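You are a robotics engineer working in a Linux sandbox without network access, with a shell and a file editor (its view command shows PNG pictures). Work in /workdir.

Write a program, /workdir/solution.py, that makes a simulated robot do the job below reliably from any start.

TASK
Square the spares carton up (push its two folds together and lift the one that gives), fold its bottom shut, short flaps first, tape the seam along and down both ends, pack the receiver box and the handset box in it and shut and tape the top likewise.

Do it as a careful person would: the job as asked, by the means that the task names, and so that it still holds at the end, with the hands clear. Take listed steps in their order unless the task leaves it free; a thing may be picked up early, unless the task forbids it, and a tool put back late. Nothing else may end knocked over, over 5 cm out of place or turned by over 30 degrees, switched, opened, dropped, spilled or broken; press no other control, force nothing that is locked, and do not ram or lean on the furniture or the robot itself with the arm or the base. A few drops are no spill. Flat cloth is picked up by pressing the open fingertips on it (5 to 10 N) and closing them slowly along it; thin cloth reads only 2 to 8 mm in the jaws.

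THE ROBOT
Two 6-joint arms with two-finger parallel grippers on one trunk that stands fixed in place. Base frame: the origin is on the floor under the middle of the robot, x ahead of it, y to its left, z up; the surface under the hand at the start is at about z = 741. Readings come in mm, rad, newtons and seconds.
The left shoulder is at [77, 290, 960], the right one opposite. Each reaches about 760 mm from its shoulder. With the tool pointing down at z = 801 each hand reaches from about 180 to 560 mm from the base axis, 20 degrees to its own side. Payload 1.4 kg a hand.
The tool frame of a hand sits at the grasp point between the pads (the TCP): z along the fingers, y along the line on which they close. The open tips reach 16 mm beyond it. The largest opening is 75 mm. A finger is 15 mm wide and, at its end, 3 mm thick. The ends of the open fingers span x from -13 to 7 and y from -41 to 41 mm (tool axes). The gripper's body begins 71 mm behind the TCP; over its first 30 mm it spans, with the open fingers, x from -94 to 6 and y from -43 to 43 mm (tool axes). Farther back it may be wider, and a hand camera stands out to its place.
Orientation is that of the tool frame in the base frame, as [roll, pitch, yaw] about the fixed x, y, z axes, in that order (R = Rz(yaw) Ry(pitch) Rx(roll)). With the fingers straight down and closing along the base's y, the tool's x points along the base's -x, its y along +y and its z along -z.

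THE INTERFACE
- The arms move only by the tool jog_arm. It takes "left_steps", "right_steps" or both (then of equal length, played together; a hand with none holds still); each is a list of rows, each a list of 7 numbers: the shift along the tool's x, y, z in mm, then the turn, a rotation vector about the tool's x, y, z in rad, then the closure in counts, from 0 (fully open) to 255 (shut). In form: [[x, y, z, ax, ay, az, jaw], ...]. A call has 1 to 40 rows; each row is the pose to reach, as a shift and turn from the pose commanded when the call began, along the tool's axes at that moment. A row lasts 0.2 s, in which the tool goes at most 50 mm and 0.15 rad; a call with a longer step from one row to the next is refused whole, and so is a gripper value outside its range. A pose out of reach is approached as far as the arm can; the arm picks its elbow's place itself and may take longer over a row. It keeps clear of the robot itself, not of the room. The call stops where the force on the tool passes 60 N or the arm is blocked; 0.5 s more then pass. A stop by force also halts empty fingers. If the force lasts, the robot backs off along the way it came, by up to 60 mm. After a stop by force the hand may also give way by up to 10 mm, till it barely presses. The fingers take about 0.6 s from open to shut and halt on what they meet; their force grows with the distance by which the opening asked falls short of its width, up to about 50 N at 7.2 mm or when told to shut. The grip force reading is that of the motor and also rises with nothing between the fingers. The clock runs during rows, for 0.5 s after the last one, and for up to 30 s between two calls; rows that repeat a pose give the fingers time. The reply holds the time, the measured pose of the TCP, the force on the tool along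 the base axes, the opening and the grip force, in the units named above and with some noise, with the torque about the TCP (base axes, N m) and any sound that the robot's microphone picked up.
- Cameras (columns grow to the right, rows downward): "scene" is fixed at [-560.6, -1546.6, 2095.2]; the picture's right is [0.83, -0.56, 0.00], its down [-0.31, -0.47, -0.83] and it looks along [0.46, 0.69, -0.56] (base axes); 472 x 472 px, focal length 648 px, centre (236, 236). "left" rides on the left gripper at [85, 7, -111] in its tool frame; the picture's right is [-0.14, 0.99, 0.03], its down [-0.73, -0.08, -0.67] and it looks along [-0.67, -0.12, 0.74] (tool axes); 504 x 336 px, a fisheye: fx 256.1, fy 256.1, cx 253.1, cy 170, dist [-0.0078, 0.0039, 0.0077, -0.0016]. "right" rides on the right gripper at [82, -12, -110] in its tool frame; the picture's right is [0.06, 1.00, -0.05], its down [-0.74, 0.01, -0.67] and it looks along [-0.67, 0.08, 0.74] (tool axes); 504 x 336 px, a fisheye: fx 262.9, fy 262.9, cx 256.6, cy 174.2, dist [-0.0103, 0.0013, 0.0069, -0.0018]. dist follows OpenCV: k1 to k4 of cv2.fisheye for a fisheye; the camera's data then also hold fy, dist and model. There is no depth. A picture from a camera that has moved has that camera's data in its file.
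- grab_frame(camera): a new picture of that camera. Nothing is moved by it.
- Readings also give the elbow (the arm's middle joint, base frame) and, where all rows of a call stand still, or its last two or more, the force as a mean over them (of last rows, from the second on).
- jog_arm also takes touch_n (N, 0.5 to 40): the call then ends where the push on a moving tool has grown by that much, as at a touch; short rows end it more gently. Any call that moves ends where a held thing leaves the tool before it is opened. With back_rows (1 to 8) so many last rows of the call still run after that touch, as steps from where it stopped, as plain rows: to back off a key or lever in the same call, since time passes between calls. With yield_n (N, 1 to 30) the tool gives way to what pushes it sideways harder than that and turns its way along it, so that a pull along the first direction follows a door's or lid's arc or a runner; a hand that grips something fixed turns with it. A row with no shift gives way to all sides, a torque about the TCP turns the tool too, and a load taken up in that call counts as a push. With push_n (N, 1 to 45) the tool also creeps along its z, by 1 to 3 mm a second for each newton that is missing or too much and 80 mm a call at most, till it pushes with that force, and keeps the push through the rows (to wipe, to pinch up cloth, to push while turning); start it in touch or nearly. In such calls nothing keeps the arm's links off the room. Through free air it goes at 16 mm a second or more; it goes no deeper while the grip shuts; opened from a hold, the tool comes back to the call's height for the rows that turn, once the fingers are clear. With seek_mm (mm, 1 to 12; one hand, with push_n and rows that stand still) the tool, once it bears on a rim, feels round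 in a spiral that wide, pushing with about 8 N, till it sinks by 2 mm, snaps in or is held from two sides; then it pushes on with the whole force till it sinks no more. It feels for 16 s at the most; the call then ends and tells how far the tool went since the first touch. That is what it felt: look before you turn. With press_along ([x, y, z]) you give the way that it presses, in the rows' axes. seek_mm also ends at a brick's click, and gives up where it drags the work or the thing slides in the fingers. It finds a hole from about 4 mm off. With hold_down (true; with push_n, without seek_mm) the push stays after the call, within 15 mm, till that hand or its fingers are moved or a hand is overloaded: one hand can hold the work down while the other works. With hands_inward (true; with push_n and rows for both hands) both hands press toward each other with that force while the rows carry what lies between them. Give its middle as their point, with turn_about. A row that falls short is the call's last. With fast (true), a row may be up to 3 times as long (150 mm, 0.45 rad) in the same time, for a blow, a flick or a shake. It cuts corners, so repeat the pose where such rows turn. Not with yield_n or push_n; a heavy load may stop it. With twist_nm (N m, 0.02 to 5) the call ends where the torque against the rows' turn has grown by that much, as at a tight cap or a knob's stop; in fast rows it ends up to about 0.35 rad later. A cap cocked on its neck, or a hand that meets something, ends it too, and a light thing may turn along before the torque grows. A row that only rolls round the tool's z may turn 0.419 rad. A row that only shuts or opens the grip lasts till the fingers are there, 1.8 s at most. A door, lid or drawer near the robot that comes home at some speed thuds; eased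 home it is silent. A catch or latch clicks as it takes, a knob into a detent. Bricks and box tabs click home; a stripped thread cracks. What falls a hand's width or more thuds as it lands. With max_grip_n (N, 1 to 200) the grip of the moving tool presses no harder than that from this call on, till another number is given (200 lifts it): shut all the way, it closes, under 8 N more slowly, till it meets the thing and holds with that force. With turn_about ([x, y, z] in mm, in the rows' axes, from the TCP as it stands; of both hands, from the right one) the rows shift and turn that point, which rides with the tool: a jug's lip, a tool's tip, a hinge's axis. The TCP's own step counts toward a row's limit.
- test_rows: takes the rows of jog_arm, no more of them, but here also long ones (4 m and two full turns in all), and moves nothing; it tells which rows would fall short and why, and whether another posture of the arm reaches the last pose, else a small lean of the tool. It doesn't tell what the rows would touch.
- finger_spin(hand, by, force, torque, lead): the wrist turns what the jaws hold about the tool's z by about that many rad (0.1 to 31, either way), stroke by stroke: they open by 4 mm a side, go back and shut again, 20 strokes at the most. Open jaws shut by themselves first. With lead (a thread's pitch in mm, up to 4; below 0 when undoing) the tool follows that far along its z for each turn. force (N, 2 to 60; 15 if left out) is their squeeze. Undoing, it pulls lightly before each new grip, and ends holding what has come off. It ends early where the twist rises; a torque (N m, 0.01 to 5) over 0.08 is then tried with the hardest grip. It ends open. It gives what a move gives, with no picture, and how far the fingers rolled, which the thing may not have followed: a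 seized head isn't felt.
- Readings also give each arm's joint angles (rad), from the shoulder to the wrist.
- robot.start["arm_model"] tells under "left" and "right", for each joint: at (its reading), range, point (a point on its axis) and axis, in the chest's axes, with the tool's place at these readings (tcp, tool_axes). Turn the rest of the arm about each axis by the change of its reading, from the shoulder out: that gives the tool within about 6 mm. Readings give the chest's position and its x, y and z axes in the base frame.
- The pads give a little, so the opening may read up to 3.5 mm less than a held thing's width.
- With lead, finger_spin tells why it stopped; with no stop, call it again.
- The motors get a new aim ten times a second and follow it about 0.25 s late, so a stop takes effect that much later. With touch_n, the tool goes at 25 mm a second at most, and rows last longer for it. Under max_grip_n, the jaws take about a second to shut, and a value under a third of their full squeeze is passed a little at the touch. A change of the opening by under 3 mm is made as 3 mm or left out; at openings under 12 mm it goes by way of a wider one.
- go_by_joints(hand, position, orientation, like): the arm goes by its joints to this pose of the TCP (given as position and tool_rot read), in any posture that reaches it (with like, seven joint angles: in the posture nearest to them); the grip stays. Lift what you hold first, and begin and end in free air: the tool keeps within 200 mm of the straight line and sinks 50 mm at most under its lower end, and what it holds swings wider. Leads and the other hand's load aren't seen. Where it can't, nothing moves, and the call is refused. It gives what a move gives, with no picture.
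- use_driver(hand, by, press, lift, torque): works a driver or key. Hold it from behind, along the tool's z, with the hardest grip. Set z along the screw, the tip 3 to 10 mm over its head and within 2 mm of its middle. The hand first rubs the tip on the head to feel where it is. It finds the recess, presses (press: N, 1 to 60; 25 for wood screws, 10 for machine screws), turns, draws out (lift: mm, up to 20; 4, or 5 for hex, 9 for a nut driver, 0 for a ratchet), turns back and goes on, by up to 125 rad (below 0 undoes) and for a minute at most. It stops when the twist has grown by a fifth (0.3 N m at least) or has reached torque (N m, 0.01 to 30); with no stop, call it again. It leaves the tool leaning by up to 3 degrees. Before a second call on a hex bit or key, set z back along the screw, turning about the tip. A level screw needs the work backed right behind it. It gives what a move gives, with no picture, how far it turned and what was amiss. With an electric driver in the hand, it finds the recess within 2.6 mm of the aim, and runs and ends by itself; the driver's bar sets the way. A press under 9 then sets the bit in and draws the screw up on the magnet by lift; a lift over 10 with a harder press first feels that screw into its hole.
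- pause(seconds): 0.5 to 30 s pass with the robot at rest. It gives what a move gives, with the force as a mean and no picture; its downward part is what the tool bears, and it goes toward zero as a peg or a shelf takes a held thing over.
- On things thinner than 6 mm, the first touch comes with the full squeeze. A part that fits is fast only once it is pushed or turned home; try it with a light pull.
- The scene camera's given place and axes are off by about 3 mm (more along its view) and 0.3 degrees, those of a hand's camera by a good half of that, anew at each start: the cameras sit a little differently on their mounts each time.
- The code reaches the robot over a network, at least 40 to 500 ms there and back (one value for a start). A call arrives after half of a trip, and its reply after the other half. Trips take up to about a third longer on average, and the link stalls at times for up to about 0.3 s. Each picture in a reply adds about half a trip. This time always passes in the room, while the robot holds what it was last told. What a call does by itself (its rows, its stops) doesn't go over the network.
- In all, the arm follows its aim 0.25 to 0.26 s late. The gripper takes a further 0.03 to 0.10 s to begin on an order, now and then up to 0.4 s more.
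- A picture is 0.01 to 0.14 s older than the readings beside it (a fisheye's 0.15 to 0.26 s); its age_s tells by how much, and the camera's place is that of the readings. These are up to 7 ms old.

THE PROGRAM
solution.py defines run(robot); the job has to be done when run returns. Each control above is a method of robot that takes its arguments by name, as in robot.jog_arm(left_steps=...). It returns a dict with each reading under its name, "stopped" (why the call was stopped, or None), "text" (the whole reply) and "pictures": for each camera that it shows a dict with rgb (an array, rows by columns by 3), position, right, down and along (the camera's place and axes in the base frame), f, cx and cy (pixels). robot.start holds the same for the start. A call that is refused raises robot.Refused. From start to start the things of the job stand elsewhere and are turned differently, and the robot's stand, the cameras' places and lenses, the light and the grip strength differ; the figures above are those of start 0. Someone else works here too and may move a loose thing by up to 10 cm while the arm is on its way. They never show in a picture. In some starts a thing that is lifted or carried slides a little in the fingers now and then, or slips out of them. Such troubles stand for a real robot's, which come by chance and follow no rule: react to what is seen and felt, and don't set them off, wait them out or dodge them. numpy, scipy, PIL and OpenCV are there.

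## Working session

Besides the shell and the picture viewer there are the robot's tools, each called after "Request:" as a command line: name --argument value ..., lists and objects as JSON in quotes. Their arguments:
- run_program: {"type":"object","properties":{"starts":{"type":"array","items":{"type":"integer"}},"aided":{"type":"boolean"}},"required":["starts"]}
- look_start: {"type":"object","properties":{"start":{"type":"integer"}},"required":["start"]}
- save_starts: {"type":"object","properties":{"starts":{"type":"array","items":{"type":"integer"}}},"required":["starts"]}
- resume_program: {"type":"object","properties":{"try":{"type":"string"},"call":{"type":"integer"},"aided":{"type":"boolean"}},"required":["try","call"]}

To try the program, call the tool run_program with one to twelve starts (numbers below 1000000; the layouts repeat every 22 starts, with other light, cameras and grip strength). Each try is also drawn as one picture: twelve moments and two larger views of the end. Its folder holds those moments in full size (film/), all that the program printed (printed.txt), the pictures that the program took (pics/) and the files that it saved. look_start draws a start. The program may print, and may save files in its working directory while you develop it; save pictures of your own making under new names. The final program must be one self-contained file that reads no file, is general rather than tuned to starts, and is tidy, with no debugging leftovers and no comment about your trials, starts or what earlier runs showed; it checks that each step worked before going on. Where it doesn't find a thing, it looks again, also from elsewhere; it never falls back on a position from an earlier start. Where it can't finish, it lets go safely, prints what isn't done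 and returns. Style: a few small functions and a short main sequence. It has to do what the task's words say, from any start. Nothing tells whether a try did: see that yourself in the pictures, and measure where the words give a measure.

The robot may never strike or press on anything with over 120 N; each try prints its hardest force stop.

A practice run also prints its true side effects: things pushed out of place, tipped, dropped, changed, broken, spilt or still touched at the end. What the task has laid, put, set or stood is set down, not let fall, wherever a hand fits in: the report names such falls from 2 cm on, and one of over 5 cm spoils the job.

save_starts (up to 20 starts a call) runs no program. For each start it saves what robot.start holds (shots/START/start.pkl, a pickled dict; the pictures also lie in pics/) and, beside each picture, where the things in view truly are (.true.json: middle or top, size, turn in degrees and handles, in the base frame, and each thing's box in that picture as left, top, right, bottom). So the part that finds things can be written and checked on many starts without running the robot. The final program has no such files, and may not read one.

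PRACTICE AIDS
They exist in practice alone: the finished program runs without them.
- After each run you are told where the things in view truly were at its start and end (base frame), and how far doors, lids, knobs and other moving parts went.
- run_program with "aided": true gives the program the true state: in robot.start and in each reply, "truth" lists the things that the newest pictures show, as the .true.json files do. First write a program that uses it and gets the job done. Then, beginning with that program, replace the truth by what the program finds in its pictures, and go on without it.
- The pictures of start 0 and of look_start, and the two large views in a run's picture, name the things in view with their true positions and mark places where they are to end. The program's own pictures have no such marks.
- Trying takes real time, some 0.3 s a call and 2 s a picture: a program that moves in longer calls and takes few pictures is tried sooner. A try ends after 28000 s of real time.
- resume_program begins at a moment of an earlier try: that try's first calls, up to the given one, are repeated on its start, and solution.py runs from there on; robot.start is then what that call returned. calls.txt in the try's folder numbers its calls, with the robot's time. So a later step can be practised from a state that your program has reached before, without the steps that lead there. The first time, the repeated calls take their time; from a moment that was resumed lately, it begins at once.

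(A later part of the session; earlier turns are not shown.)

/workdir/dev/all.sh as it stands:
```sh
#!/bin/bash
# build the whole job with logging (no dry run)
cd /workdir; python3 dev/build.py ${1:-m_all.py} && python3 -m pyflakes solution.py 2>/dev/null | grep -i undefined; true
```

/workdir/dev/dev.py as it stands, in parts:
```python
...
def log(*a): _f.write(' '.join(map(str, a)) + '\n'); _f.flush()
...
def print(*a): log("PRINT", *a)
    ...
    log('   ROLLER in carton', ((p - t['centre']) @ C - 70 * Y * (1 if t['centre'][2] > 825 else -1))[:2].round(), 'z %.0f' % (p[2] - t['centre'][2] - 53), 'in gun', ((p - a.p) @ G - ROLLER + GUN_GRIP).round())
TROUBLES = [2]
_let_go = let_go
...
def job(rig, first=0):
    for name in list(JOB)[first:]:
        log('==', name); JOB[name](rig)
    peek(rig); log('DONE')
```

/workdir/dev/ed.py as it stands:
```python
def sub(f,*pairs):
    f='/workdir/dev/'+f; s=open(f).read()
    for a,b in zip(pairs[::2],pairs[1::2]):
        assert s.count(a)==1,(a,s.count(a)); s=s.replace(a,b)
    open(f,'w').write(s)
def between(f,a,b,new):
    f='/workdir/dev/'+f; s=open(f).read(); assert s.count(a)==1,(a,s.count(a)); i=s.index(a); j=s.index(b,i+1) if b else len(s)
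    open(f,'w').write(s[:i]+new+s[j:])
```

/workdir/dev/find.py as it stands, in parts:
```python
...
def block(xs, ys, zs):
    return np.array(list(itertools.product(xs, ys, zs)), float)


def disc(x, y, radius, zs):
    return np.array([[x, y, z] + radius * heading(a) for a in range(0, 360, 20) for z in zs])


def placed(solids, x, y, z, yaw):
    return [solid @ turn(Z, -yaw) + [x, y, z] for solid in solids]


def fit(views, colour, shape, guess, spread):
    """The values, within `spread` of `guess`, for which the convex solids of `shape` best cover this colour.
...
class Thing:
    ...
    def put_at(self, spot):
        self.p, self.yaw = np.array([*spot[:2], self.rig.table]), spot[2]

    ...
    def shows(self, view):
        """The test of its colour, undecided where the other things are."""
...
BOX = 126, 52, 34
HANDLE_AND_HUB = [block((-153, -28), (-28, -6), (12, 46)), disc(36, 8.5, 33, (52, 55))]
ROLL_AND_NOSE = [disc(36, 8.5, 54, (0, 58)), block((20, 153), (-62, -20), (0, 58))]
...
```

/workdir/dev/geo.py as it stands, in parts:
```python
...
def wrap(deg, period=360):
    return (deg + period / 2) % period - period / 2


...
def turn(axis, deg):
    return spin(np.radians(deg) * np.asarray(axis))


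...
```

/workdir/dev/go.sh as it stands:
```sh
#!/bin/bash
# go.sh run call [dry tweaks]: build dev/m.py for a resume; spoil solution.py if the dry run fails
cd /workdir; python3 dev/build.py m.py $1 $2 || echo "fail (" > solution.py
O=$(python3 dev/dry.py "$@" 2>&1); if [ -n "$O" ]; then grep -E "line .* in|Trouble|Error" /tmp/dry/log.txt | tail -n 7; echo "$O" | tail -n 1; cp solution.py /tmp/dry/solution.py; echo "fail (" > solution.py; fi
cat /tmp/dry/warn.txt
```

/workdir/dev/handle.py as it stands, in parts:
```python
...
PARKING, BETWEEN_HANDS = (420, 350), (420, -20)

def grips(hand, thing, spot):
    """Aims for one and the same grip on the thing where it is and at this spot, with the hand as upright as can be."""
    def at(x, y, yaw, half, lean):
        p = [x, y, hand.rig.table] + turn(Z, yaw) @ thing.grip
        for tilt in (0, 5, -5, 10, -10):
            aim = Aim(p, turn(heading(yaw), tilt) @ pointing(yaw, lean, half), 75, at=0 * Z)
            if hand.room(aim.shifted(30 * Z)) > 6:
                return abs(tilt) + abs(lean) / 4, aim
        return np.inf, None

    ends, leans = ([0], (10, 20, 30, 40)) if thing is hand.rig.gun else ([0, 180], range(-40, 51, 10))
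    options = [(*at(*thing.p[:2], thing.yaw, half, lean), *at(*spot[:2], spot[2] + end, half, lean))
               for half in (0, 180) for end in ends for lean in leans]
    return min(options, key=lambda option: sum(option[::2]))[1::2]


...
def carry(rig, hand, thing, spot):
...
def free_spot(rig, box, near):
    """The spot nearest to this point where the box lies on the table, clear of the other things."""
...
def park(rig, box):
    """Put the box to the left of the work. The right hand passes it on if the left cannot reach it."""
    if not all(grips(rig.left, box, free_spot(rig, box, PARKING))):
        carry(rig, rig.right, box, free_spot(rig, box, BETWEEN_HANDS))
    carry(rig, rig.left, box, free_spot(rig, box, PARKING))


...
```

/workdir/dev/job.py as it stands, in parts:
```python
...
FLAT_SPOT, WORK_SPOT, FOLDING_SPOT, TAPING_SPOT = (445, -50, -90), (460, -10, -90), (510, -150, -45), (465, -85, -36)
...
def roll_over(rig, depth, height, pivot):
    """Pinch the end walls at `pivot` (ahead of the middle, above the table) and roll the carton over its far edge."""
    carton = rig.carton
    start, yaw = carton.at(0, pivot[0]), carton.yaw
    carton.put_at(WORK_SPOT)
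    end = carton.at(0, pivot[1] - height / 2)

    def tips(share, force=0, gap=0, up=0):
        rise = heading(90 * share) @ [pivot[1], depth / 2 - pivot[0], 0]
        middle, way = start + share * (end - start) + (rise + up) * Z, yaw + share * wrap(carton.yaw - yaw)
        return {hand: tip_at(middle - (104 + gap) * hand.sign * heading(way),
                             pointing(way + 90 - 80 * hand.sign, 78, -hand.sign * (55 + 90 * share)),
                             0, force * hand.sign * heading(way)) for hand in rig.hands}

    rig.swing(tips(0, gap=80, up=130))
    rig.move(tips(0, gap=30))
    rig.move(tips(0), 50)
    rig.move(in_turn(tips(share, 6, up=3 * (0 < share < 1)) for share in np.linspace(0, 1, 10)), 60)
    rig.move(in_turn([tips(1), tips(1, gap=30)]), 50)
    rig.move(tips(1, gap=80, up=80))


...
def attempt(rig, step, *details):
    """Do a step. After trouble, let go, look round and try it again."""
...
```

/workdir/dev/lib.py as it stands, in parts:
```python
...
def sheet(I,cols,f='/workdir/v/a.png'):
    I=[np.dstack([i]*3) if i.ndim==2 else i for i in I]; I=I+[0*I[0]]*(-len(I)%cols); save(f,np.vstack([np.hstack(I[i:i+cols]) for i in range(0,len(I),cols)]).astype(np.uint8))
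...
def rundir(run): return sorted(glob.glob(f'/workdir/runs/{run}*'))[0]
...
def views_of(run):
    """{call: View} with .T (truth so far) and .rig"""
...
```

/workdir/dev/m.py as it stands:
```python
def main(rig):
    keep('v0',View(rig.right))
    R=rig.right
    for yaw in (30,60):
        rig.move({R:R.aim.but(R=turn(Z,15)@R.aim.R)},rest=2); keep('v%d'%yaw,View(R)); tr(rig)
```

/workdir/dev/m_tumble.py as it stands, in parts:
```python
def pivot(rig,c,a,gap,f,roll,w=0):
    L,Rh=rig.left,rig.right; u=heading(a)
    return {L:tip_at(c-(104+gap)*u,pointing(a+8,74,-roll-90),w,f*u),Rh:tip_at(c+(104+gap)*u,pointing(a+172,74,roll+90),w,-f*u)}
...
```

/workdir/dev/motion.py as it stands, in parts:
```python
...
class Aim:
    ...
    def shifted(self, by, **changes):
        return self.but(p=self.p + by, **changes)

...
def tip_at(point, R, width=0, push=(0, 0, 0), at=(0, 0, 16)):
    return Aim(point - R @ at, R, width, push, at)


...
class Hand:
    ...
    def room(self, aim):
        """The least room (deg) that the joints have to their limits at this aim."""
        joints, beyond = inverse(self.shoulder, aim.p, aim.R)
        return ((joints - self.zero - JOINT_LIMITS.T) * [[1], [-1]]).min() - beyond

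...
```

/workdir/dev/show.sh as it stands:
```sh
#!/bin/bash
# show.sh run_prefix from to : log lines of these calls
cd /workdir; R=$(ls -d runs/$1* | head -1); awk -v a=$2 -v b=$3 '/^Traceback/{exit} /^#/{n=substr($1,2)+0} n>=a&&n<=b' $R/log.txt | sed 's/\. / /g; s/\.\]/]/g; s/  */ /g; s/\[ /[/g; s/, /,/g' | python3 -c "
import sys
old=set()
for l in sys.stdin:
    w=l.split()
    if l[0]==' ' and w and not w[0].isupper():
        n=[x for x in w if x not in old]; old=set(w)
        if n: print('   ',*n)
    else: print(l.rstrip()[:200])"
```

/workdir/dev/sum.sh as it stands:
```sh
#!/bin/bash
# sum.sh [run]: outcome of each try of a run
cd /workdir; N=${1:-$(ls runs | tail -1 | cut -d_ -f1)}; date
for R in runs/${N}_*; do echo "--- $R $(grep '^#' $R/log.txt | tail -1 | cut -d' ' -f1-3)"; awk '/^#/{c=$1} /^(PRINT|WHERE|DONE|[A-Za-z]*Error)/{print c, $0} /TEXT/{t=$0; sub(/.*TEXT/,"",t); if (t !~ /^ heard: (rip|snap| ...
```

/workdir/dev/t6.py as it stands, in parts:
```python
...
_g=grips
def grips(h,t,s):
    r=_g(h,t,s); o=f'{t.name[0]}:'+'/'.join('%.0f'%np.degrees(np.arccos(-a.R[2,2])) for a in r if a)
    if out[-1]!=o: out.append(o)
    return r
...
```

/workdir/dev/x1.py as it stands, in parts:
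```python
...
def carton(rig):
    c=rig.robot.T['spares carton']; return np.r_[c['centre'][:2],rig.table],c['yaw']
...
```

```bash
cd /workdir/dev; python3 - <<'E'
from ed import *
sub('handle.py','def grips(hand, thing, spot):','def grips(hand, thing, spot, most_tilt=20):','(0, 5, -5, 10, -10)','sorted(range(-most_tilt, most_tilt + 1, 4), key=abs)','hand.room(aim.shifted(30 * Z)) > 6','hand.room(aim.shifted(15 * Z)) > 5',
'''    if not all(grips(rig.left, box, free_spot(rig, box, PARKING))):
        carry(rig, rig.right, box, free_spot(rig, box, BETWEEN_HANDS))
''','''    between = free_spot(rig, box, BETWEEN_HANDS)
    if not all(grips(rig.left, box, between, 8)) and all(grips(rig.right, box, between, 8)):
        carry(rig, rig.right, box, between)
''','cannot reach it."""','cannot grip it well."""')
open('m.py','w').write('''def main(rig):
    job(rig,2)
''')
E
python3 t6.py 3 5 6 8 | cut -c1-200; cd ..; dev/go.sh 082_start2 142
```

```text
NEAR arms/plate/pole/table+22 [542.  29. 236. -54.] put:rig.move({hand: [aim.shifted(30 * Z, width=0), aim
NEAR arms/plate/pole/table+22 [546.  31. 236. -17.] carry:rig.move({hand: hand.aim.shifted(70 * Z)})
EASED 22 right fold_short_flaps:rig.swing(both(0, 74, radius=130, gap=65))
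EASED 17 right fold_short_flaps:rig.move(both(0, 74, radius=44, gap=55))
EASED 13 right fold_short_flaps:rig.move(in_turn(both(angle, pitch, force, 54) for
EASED 2 right overfold:rig.move({other: press(other, 100, 60, 5, 38)}, 60
EASED 6 left overfold:rig.move({hand: [press(hand, 90, 10, 4), press(han
EASED 6 left overfold:rig.move({hand: [press(hand, 115, 0), press(hand, 
EASED 2 right overfold:rig.move({other: press(other, 90, 60, 0, 38)}, 60)
EASED 6 right overfold:rig.move({hand: [press(hand, 90, 10, 4), press(han
EASED 6 right overfold:rig.move({hand: [press(hand, 115, 0), press(hand, 
EASED 4 right fold_short_flaps:rig.move({hand: hand.aim.shifted(40 * Z) for hand 
EASED 16 right fold_short_flaps:rig.move(both(0, 60, radius=130, gap=20))
EASED 6 right take:rig.swing({hand: looking_at(grip())}, rest=2)
EASED 4 right take:rig.swing({hand: aim.back(90).shifted(25 * Z)})
EASED 23 right put:rig.swing({hand: aim.shifted(max(70, hand.aim.p[2]
EASED 6 right put:rig.move({hand: [aim.back(45), looking_at(aim)]}, 
EASED 2 right shove:rig.swing({hand: ways[hand][0] for hand in hands})
EASED 8 left shove:rig.move(ways, 70)
EASED 2 right shove:rig.move(ways, 70)
EASED 6 right roll_over:rig.swing(tips(0, gap=80, up=130))
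EASED 10 left pack:rig.swing({left: inside(*way[0])})
EASED 2 left pack:rig.move({left: inside(*step)}, 60)
EASED 10 left pack:rig.move({left: [inside(*step, width) for step in Traceback (most recent call last):
  File "/workdir/dev/t6.py", line 32, in <module>
    try: make_room(rig); tidy_up(rig)
         ~~~~~~~~~^^^^^
  File "/workdir/dev/job.py", line 388, in make_room
    attempt(rig, park, box)
    ~~~~~~~^^^^^^^^^^^^^^^^
  File "/workdir/dev/t6.py", line 12, in attempt
    try: step(rig,*a)
         ~~~~^^^^^^^^
  File "/workdir/dev/handle.py", line 77, in park
    if not all(grips(rig.left, box, between, 8)) and all(grips(rig.right, box, between, 8)):
               ~~~~~^^^^^^^^^^^^^^^^^^^^^^^^^^^
TypeError: grips() takes 3 positional arguments but 4 were given
```

```bash
cd /workdir/dev; python3 - <<'E'
from ed import *
between('job.py','''    start, yaw = carton.at(0, pivot[0]), carton.yaw''','''        return {hand: tip_at(middle''','''    start, yaw = carton.at(0, depth / 2), carton.yaw
    carton.put_at(WORK_SPOT)
    end = carton.at(0, -height / 2)

    def tips(share, force=0, gap=0, up=0):
        slid = min(1, share / 0.8)
        way = yaw + slid * wrap(carton.yaw - yaw)
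        middle = start + slid * (end - start) + up * Z
        middle += turn(Z, way) @ turn(X, -90 * share) @ [0, pivot[0] - depth / 2, pivot[1]]
''')
sub('t6.py','def grips(h,t,s):\n    r=_g(h,t,s)','def grips(h,t,s,m=20):\n    r=_g(h,t,s,m)')
open('m.py','w').write('''def main(rig):
    attempt(rig, tumble, 241, 146, (-44, 80))
    job(rig,2)
''')
E
python3 t6.py 3 5 6 8 | cut -c1-200; cd ..; dev/go.sh 082_start2 128 | grep -v "EASED [0-9] "
```

```text
3 [482, -315, -101] [490, -550, 56] [484, -4, -72] [613, 5, 144] h:40/40 r:10/10
5 [534, -321, -98] [490, -550, 56] [484, -12, 19] [663, 89, -134] h: h:28/20 r:10/10
6 [489, -326, -92] [490, -550, 56] [612, -33, 74] [620, 138, 0] h:30/30 r: r:40/40 r:0/0
8 [453, -273, -98] [490, -550, 56] [382, 45, 90] [602, -14, -68] r:0/0 h:40/40
NEAR arms/plate/pole/table+22 [542.  29. 236. -54.] put:rig.move({hand: [aim.shifted(30 * Z, width=0), aim
NEAR arms/plate/pole/table+22 [546.  31. 236. -17.] carry:rig.move({hand: hand.aim.shifted(70 * Z)})
EASED 23 right put:rig.swing({hand: aim.shifted(max(70, hand.aim.p[2]
EASED 10 left pack:rig.swing({left: inside(*way[0])})
EASED 10 left pack:rig.move({left: [inside(*step, width) for step in 
```

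Request:
resume_program --try "082_start2" --call 128 --aided true

```text
start 2: the program ran to its end; ended at 1235 s after 351 calls; force stops 0; side effects: none; picture: runs/083_start2/film.png
truly, at the start (base frame, mm): receiver box middle [329.0, 79.0, 753.0], turned 125.0 degrees; spares carton inside top [493.0, -65.0, 808.0], turned 179.0 degrees; handset box middle [567.0, 162.0, 750.0], turned -49.0 degrees; blue tape gun middle [491.0, -517.0, 764.0], turned 31.0 degrees; spares carton back top flap middle [352.0, -194.0, 745.0], turned to 0.0 degrees (shut 90.0, open 0.0); spares carton right top flap middle [322.0, -190.0, 739.0], turned to -0.0 degrees (shut 90.0, open 0.0); spares carton front top flap middle [492.0, -196.0, 737.0], turned to 0.0 degrees (shut 90.0, open 0.0)
truly, at the end (base frame, mm): spares carton middle [510.0, -38.0, 787.0], turned -38.0 degrees; blue tape gun middle [494.0, -517.0, 764.0], turned 31.0 degrees
truly, parts that move: spares carton back top flap turns from 90 (shut) to 0 (open) degrees: 0 at the start, -1 to 90.4 on the way, 90.3 at the end; spares carton right top flap turns from 90 (shut) to 0 (open) degrees: -0 at the start, -77.8 to 141.1 on the way, 90.3 at the end; spares carton front top flap turns from 90 (shut) to 0 (open) degrees: 0 at the start, -0.6 to 90.4 on the way, 90.4 at the end; spares carton back wall turns from 90 (shut) to 0 (open) degrees: 178 at the start, 45 to 178 on the way, 88.9 at the end; spares carton left top flap turns from 90 (shut) to 0 (open) degrees: 0 at the start, -65.7 to 150.1 on the way, 90.7 at the end; spares carton left wall turns from 90 (shut) to 0 (open) degrees: 2 at the start, 2 to 135 on the way, 91.1 at the end; spares carton right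 bottom flap turns from 90 (shut) to 0 (open) degrees: -0 at the start, -0.1 to 149.6 on the way, 89.7 at the end; spares carton back bottom flap turns from 90 (shut) to 0 (open) degrees: 0 at the start, 0 to 90.4 on the way, 90 at the end
```

```bash
cd /workdir; dev/sum.sh; dev/show.sh 083 129 999 | grep -A1 -E "^#.*(roll_over|shove)" | grep -E "spa|lW" | sed 's/\(rec\|blu\|han\)\[[^ ]*//g' | tr '\n' '|' | cut -c1-1500; cp dev/PARTS /tmp/; cat dev/build.py
```

```text
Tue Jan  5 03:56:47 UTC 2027
--- runs/083_start2 #477 put 1235
#368 PRINT Trying again: the tape gun is not where it was.
#368 WHERE tape:take(rig, right, gun, lambda: Aim(gun.at(*GUN_GRIP), turn(Z, take:check(thing.locate([View(hand)]) is not None and grip(), f"t
#477 DONE
    lW=86 rW=86|    lW=87 rW=87|    lW=92|    rB=91 spa[384,-34,856]y-77t90|    spa[388,-6,856]y-91t90|    spa[461,-7,910]y-91t174|    spa[498,-8,882]y-91t179|    spa[499,-10,880]y-91t180|    lW=92 rW=92|    spa[515,-10,815]y-91t97|    spa[532,-10,787]y-91t87|    spa[540,-10,787]y-90t90|
#!/usr/bin/env python3
"""build.py main.py [try call]"""
import sys,pickle,base64,glob,os
os.chdir('/workdir/dev')
parts=[p for p in open('PARTS').read().split()]
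src=''.join(open(p).read() for p in parts)+open('dev.py').read()
if len(sys.argv)>2:
    d=glob.glob(f'../runs/{sys.argv[2]}*')[0]; n=int(sys.argv[3])
    st=pickle.load(open(d+'/states.pkl','rb'))[n]
    src+=f'RESUME_N={n}\nRESUME={base64.b64encode(st)!r}\n'
else: src+='RESUME_N=0\nRESUME=None\n'
src+=open(sys.argv[1]).read()
compile(src,'solution.py','exec'); open('../solution.py','w').write(src)
```

View /workdir/runs/083_start2/film.png

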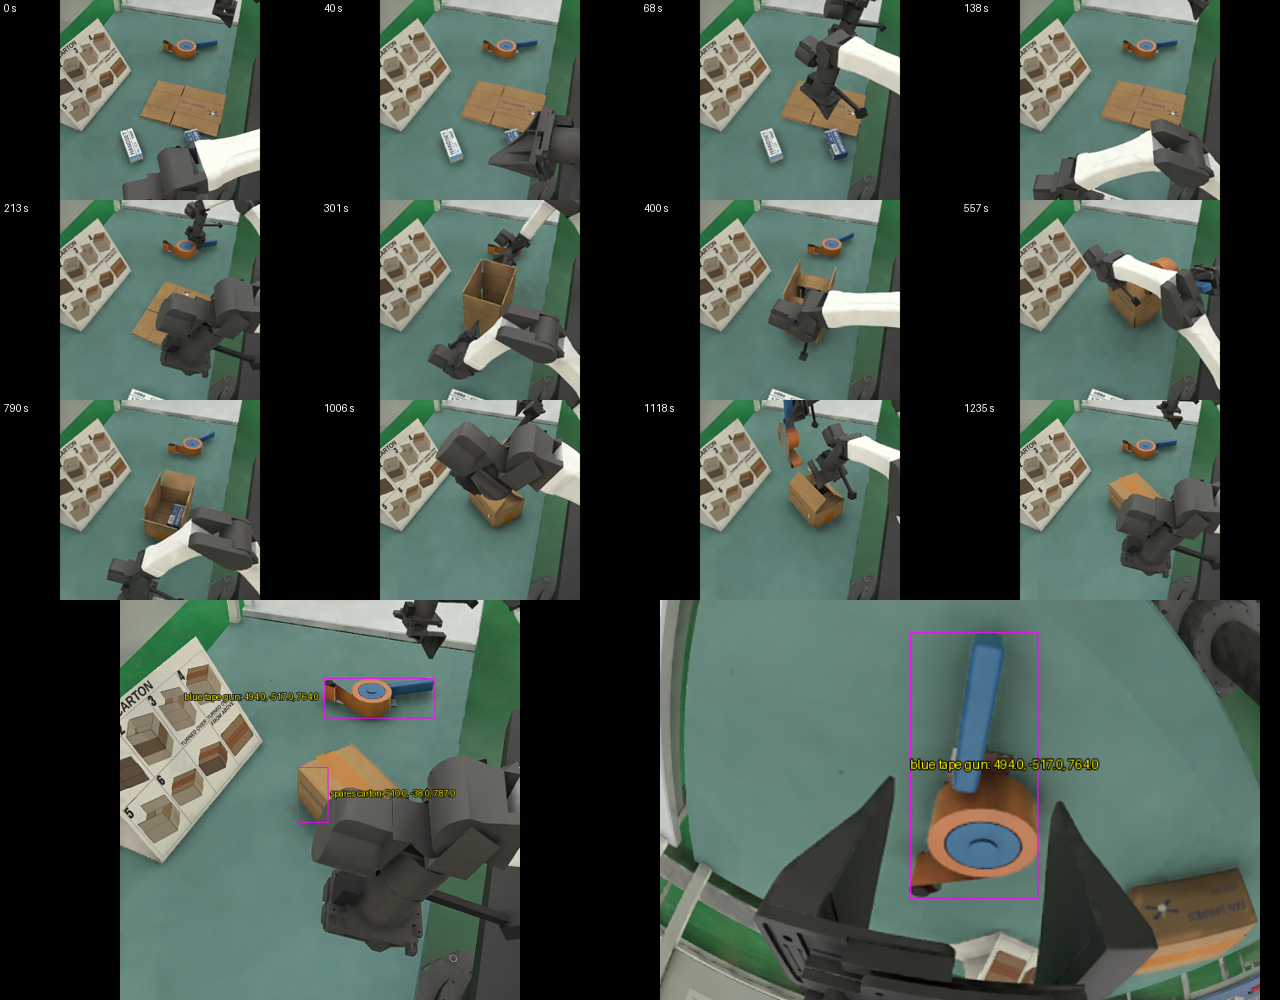

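```bash
cd /workdir; dev/show.sh 083 366 368 | cut -c1-130 | head -5; dev/show.sh 083 200 230 | grep -A1 -E "^#.* (put|take) " | sed 's/.*\(blu\[[^ ]*\).*/   \1/' | cut -c1-120;  dev/show.sh 083 170 200 | grep -E "SEEN tape"; cp runs/083_start2/fit_369.png v/a.png
```

```text
#368 take 1006 R [485 -591 910] e [0 -2 1] w75
    spa[510,-38,787]y-38t90
 SEEN tape gun [491.1 -551.7] 55.8 err [14.1 4.3] 1.8 clarity 0.49
PRINT Trying again: the tape gun is not where it was.
WHERE tape:take(rig,right,gun,lambda: Aim(gun.at(*GUN_GRIP),turn(Z,take:check(thing.locate([View(hand)]) is not None and grip(),f"
#200 take 499 R [467 -618 872] e [4 -3 6] w75
#201 take 501 R [477 -603 759] e [2 -1 1] w75
#202 take 503 R [477 -603 759] e [0 1 -3] w22
#204 tape 507 R [417 -543 949] e [-1 3 -1] w22
--
#227 put 590 R [477 -603 1052] e [-2 -2 2] w22
#228 put 594 R [477 -603 757] e [-2 -4 2] w22
#229 put 595 R [477 -603 759] e [-1 -2 1] w75
#230 put 598 R [485 -591 910] e [-1 0 -2] w75
 SEEN tape gun [491.1 -551.7] 55.8 err [12.1 -2.7] 1.8 clarity 0.51
```

View /workdir/v/a.png

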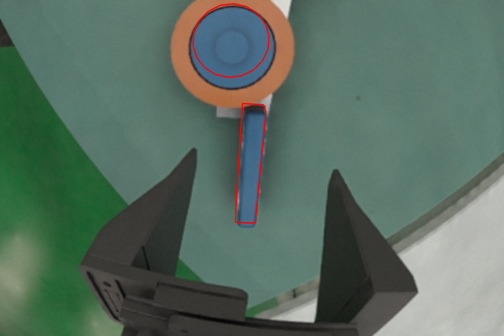

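```bash
cd /workdir/dev; cat > t11.py <<'E'
exec(open('lib.py').read())
import re
def close_views(runs,what):
    for r in runs:
        V=views_of(r); L=open(rundir(r)+'/log.txt').read().split('\n'); n=0
        for l in L:
            if l[:1]=='#': n=int(l.split()[0][1:]); who=l.split()[1]
            elif 'SEEN '+what in l and who in('take','put'): yield r,n,V[n+1]
if __name__=='__main__':
  I=[]
  for r in ('083_start2','082_start19','082_start5','082_start13','082_start14','082_start18','079_start0'):
    r,n,v=list(close_views([r],'tape'))[0 if '083' in r else 1]; g=v.rig.gun
    x,c=fit([v],g.shows,lambda x,y,yaw:placed(HANDLE_AND_HUB,x,y,v.rig.table,yaw),[*g.p[:2],g.yaw],[30,30,15])
    sh=lambda x,y,yaw,R,a,b,w:placed([block((a,b),(-17-w,-17+w),(12,46)),disc(36,8.5,R,(52,55))],x,y,v.rig.table,yaw)
    x2,c2=fit([v],g.shows,sh,[*x,35,-153,-28,11],[8,8,4,5,12,12,4]); print(r,round(c,2),round(c2,2),x2[:3]-x,x2[3:])
    if len(I)<3: I.append(((g.shows(v)+1)*127)[:260,130:390])
  sheet(I,3)
E
python3 t11.py
```

```text
083_start2 0.51 0.93 [-0.   0.3  0.1] [  36.2 -151.5  -28.2    9.9]
082_start19 0.81 0.92 [-0.4  0.   0.2] [  34.4 -151.9  -24.5   10.8]
082_start5 0.69 0.82 [ 0.1  1.3 -0. ] [  34.9 -164.5  -28.5    9.4]
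082_start13 0.75 0.92 [-0.9  0.   0.6] [  35.6 -154.8  -24.9   11. ]
082_start14 0.75 0.92 [ 1.7  1.7 -0.1] [  35.9 -152.2  -26.3   10.8]
082_start18 0.7 0.91 [-0.9  0.5  0.6] [  36.1 -154.8  -25.8   11.7]
079_start0 0.78 0.91 [-0.6 -0.3  0.2] [  34.7 -155.2  -25.    11.1]
```

View /workdir/v/a.png

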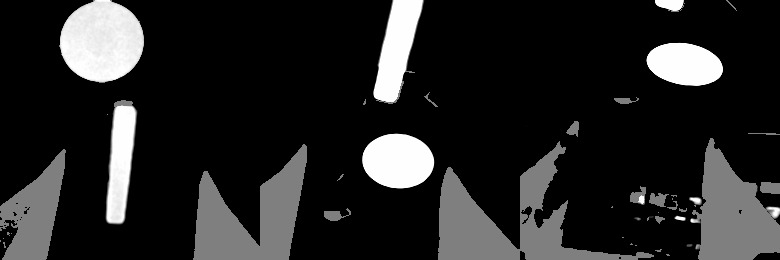

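```bash
cd /workdir/dev; python3 - <<'E'
from ed import *
sub('find.py','[block((-153, -28), (-28, -6), (12, 46)), disc(36, 8.5, 33, (52, 55))]','[block((-154, -26), (-28, -6), (12, 46)), disc(36, 8.5, 35.5, (52, 55))]')
sub('dev.py','TROUBLES = [2]','TROUBLES = [3]')
E
cd ..; dev/all.sh
```

```text
(no output)
```

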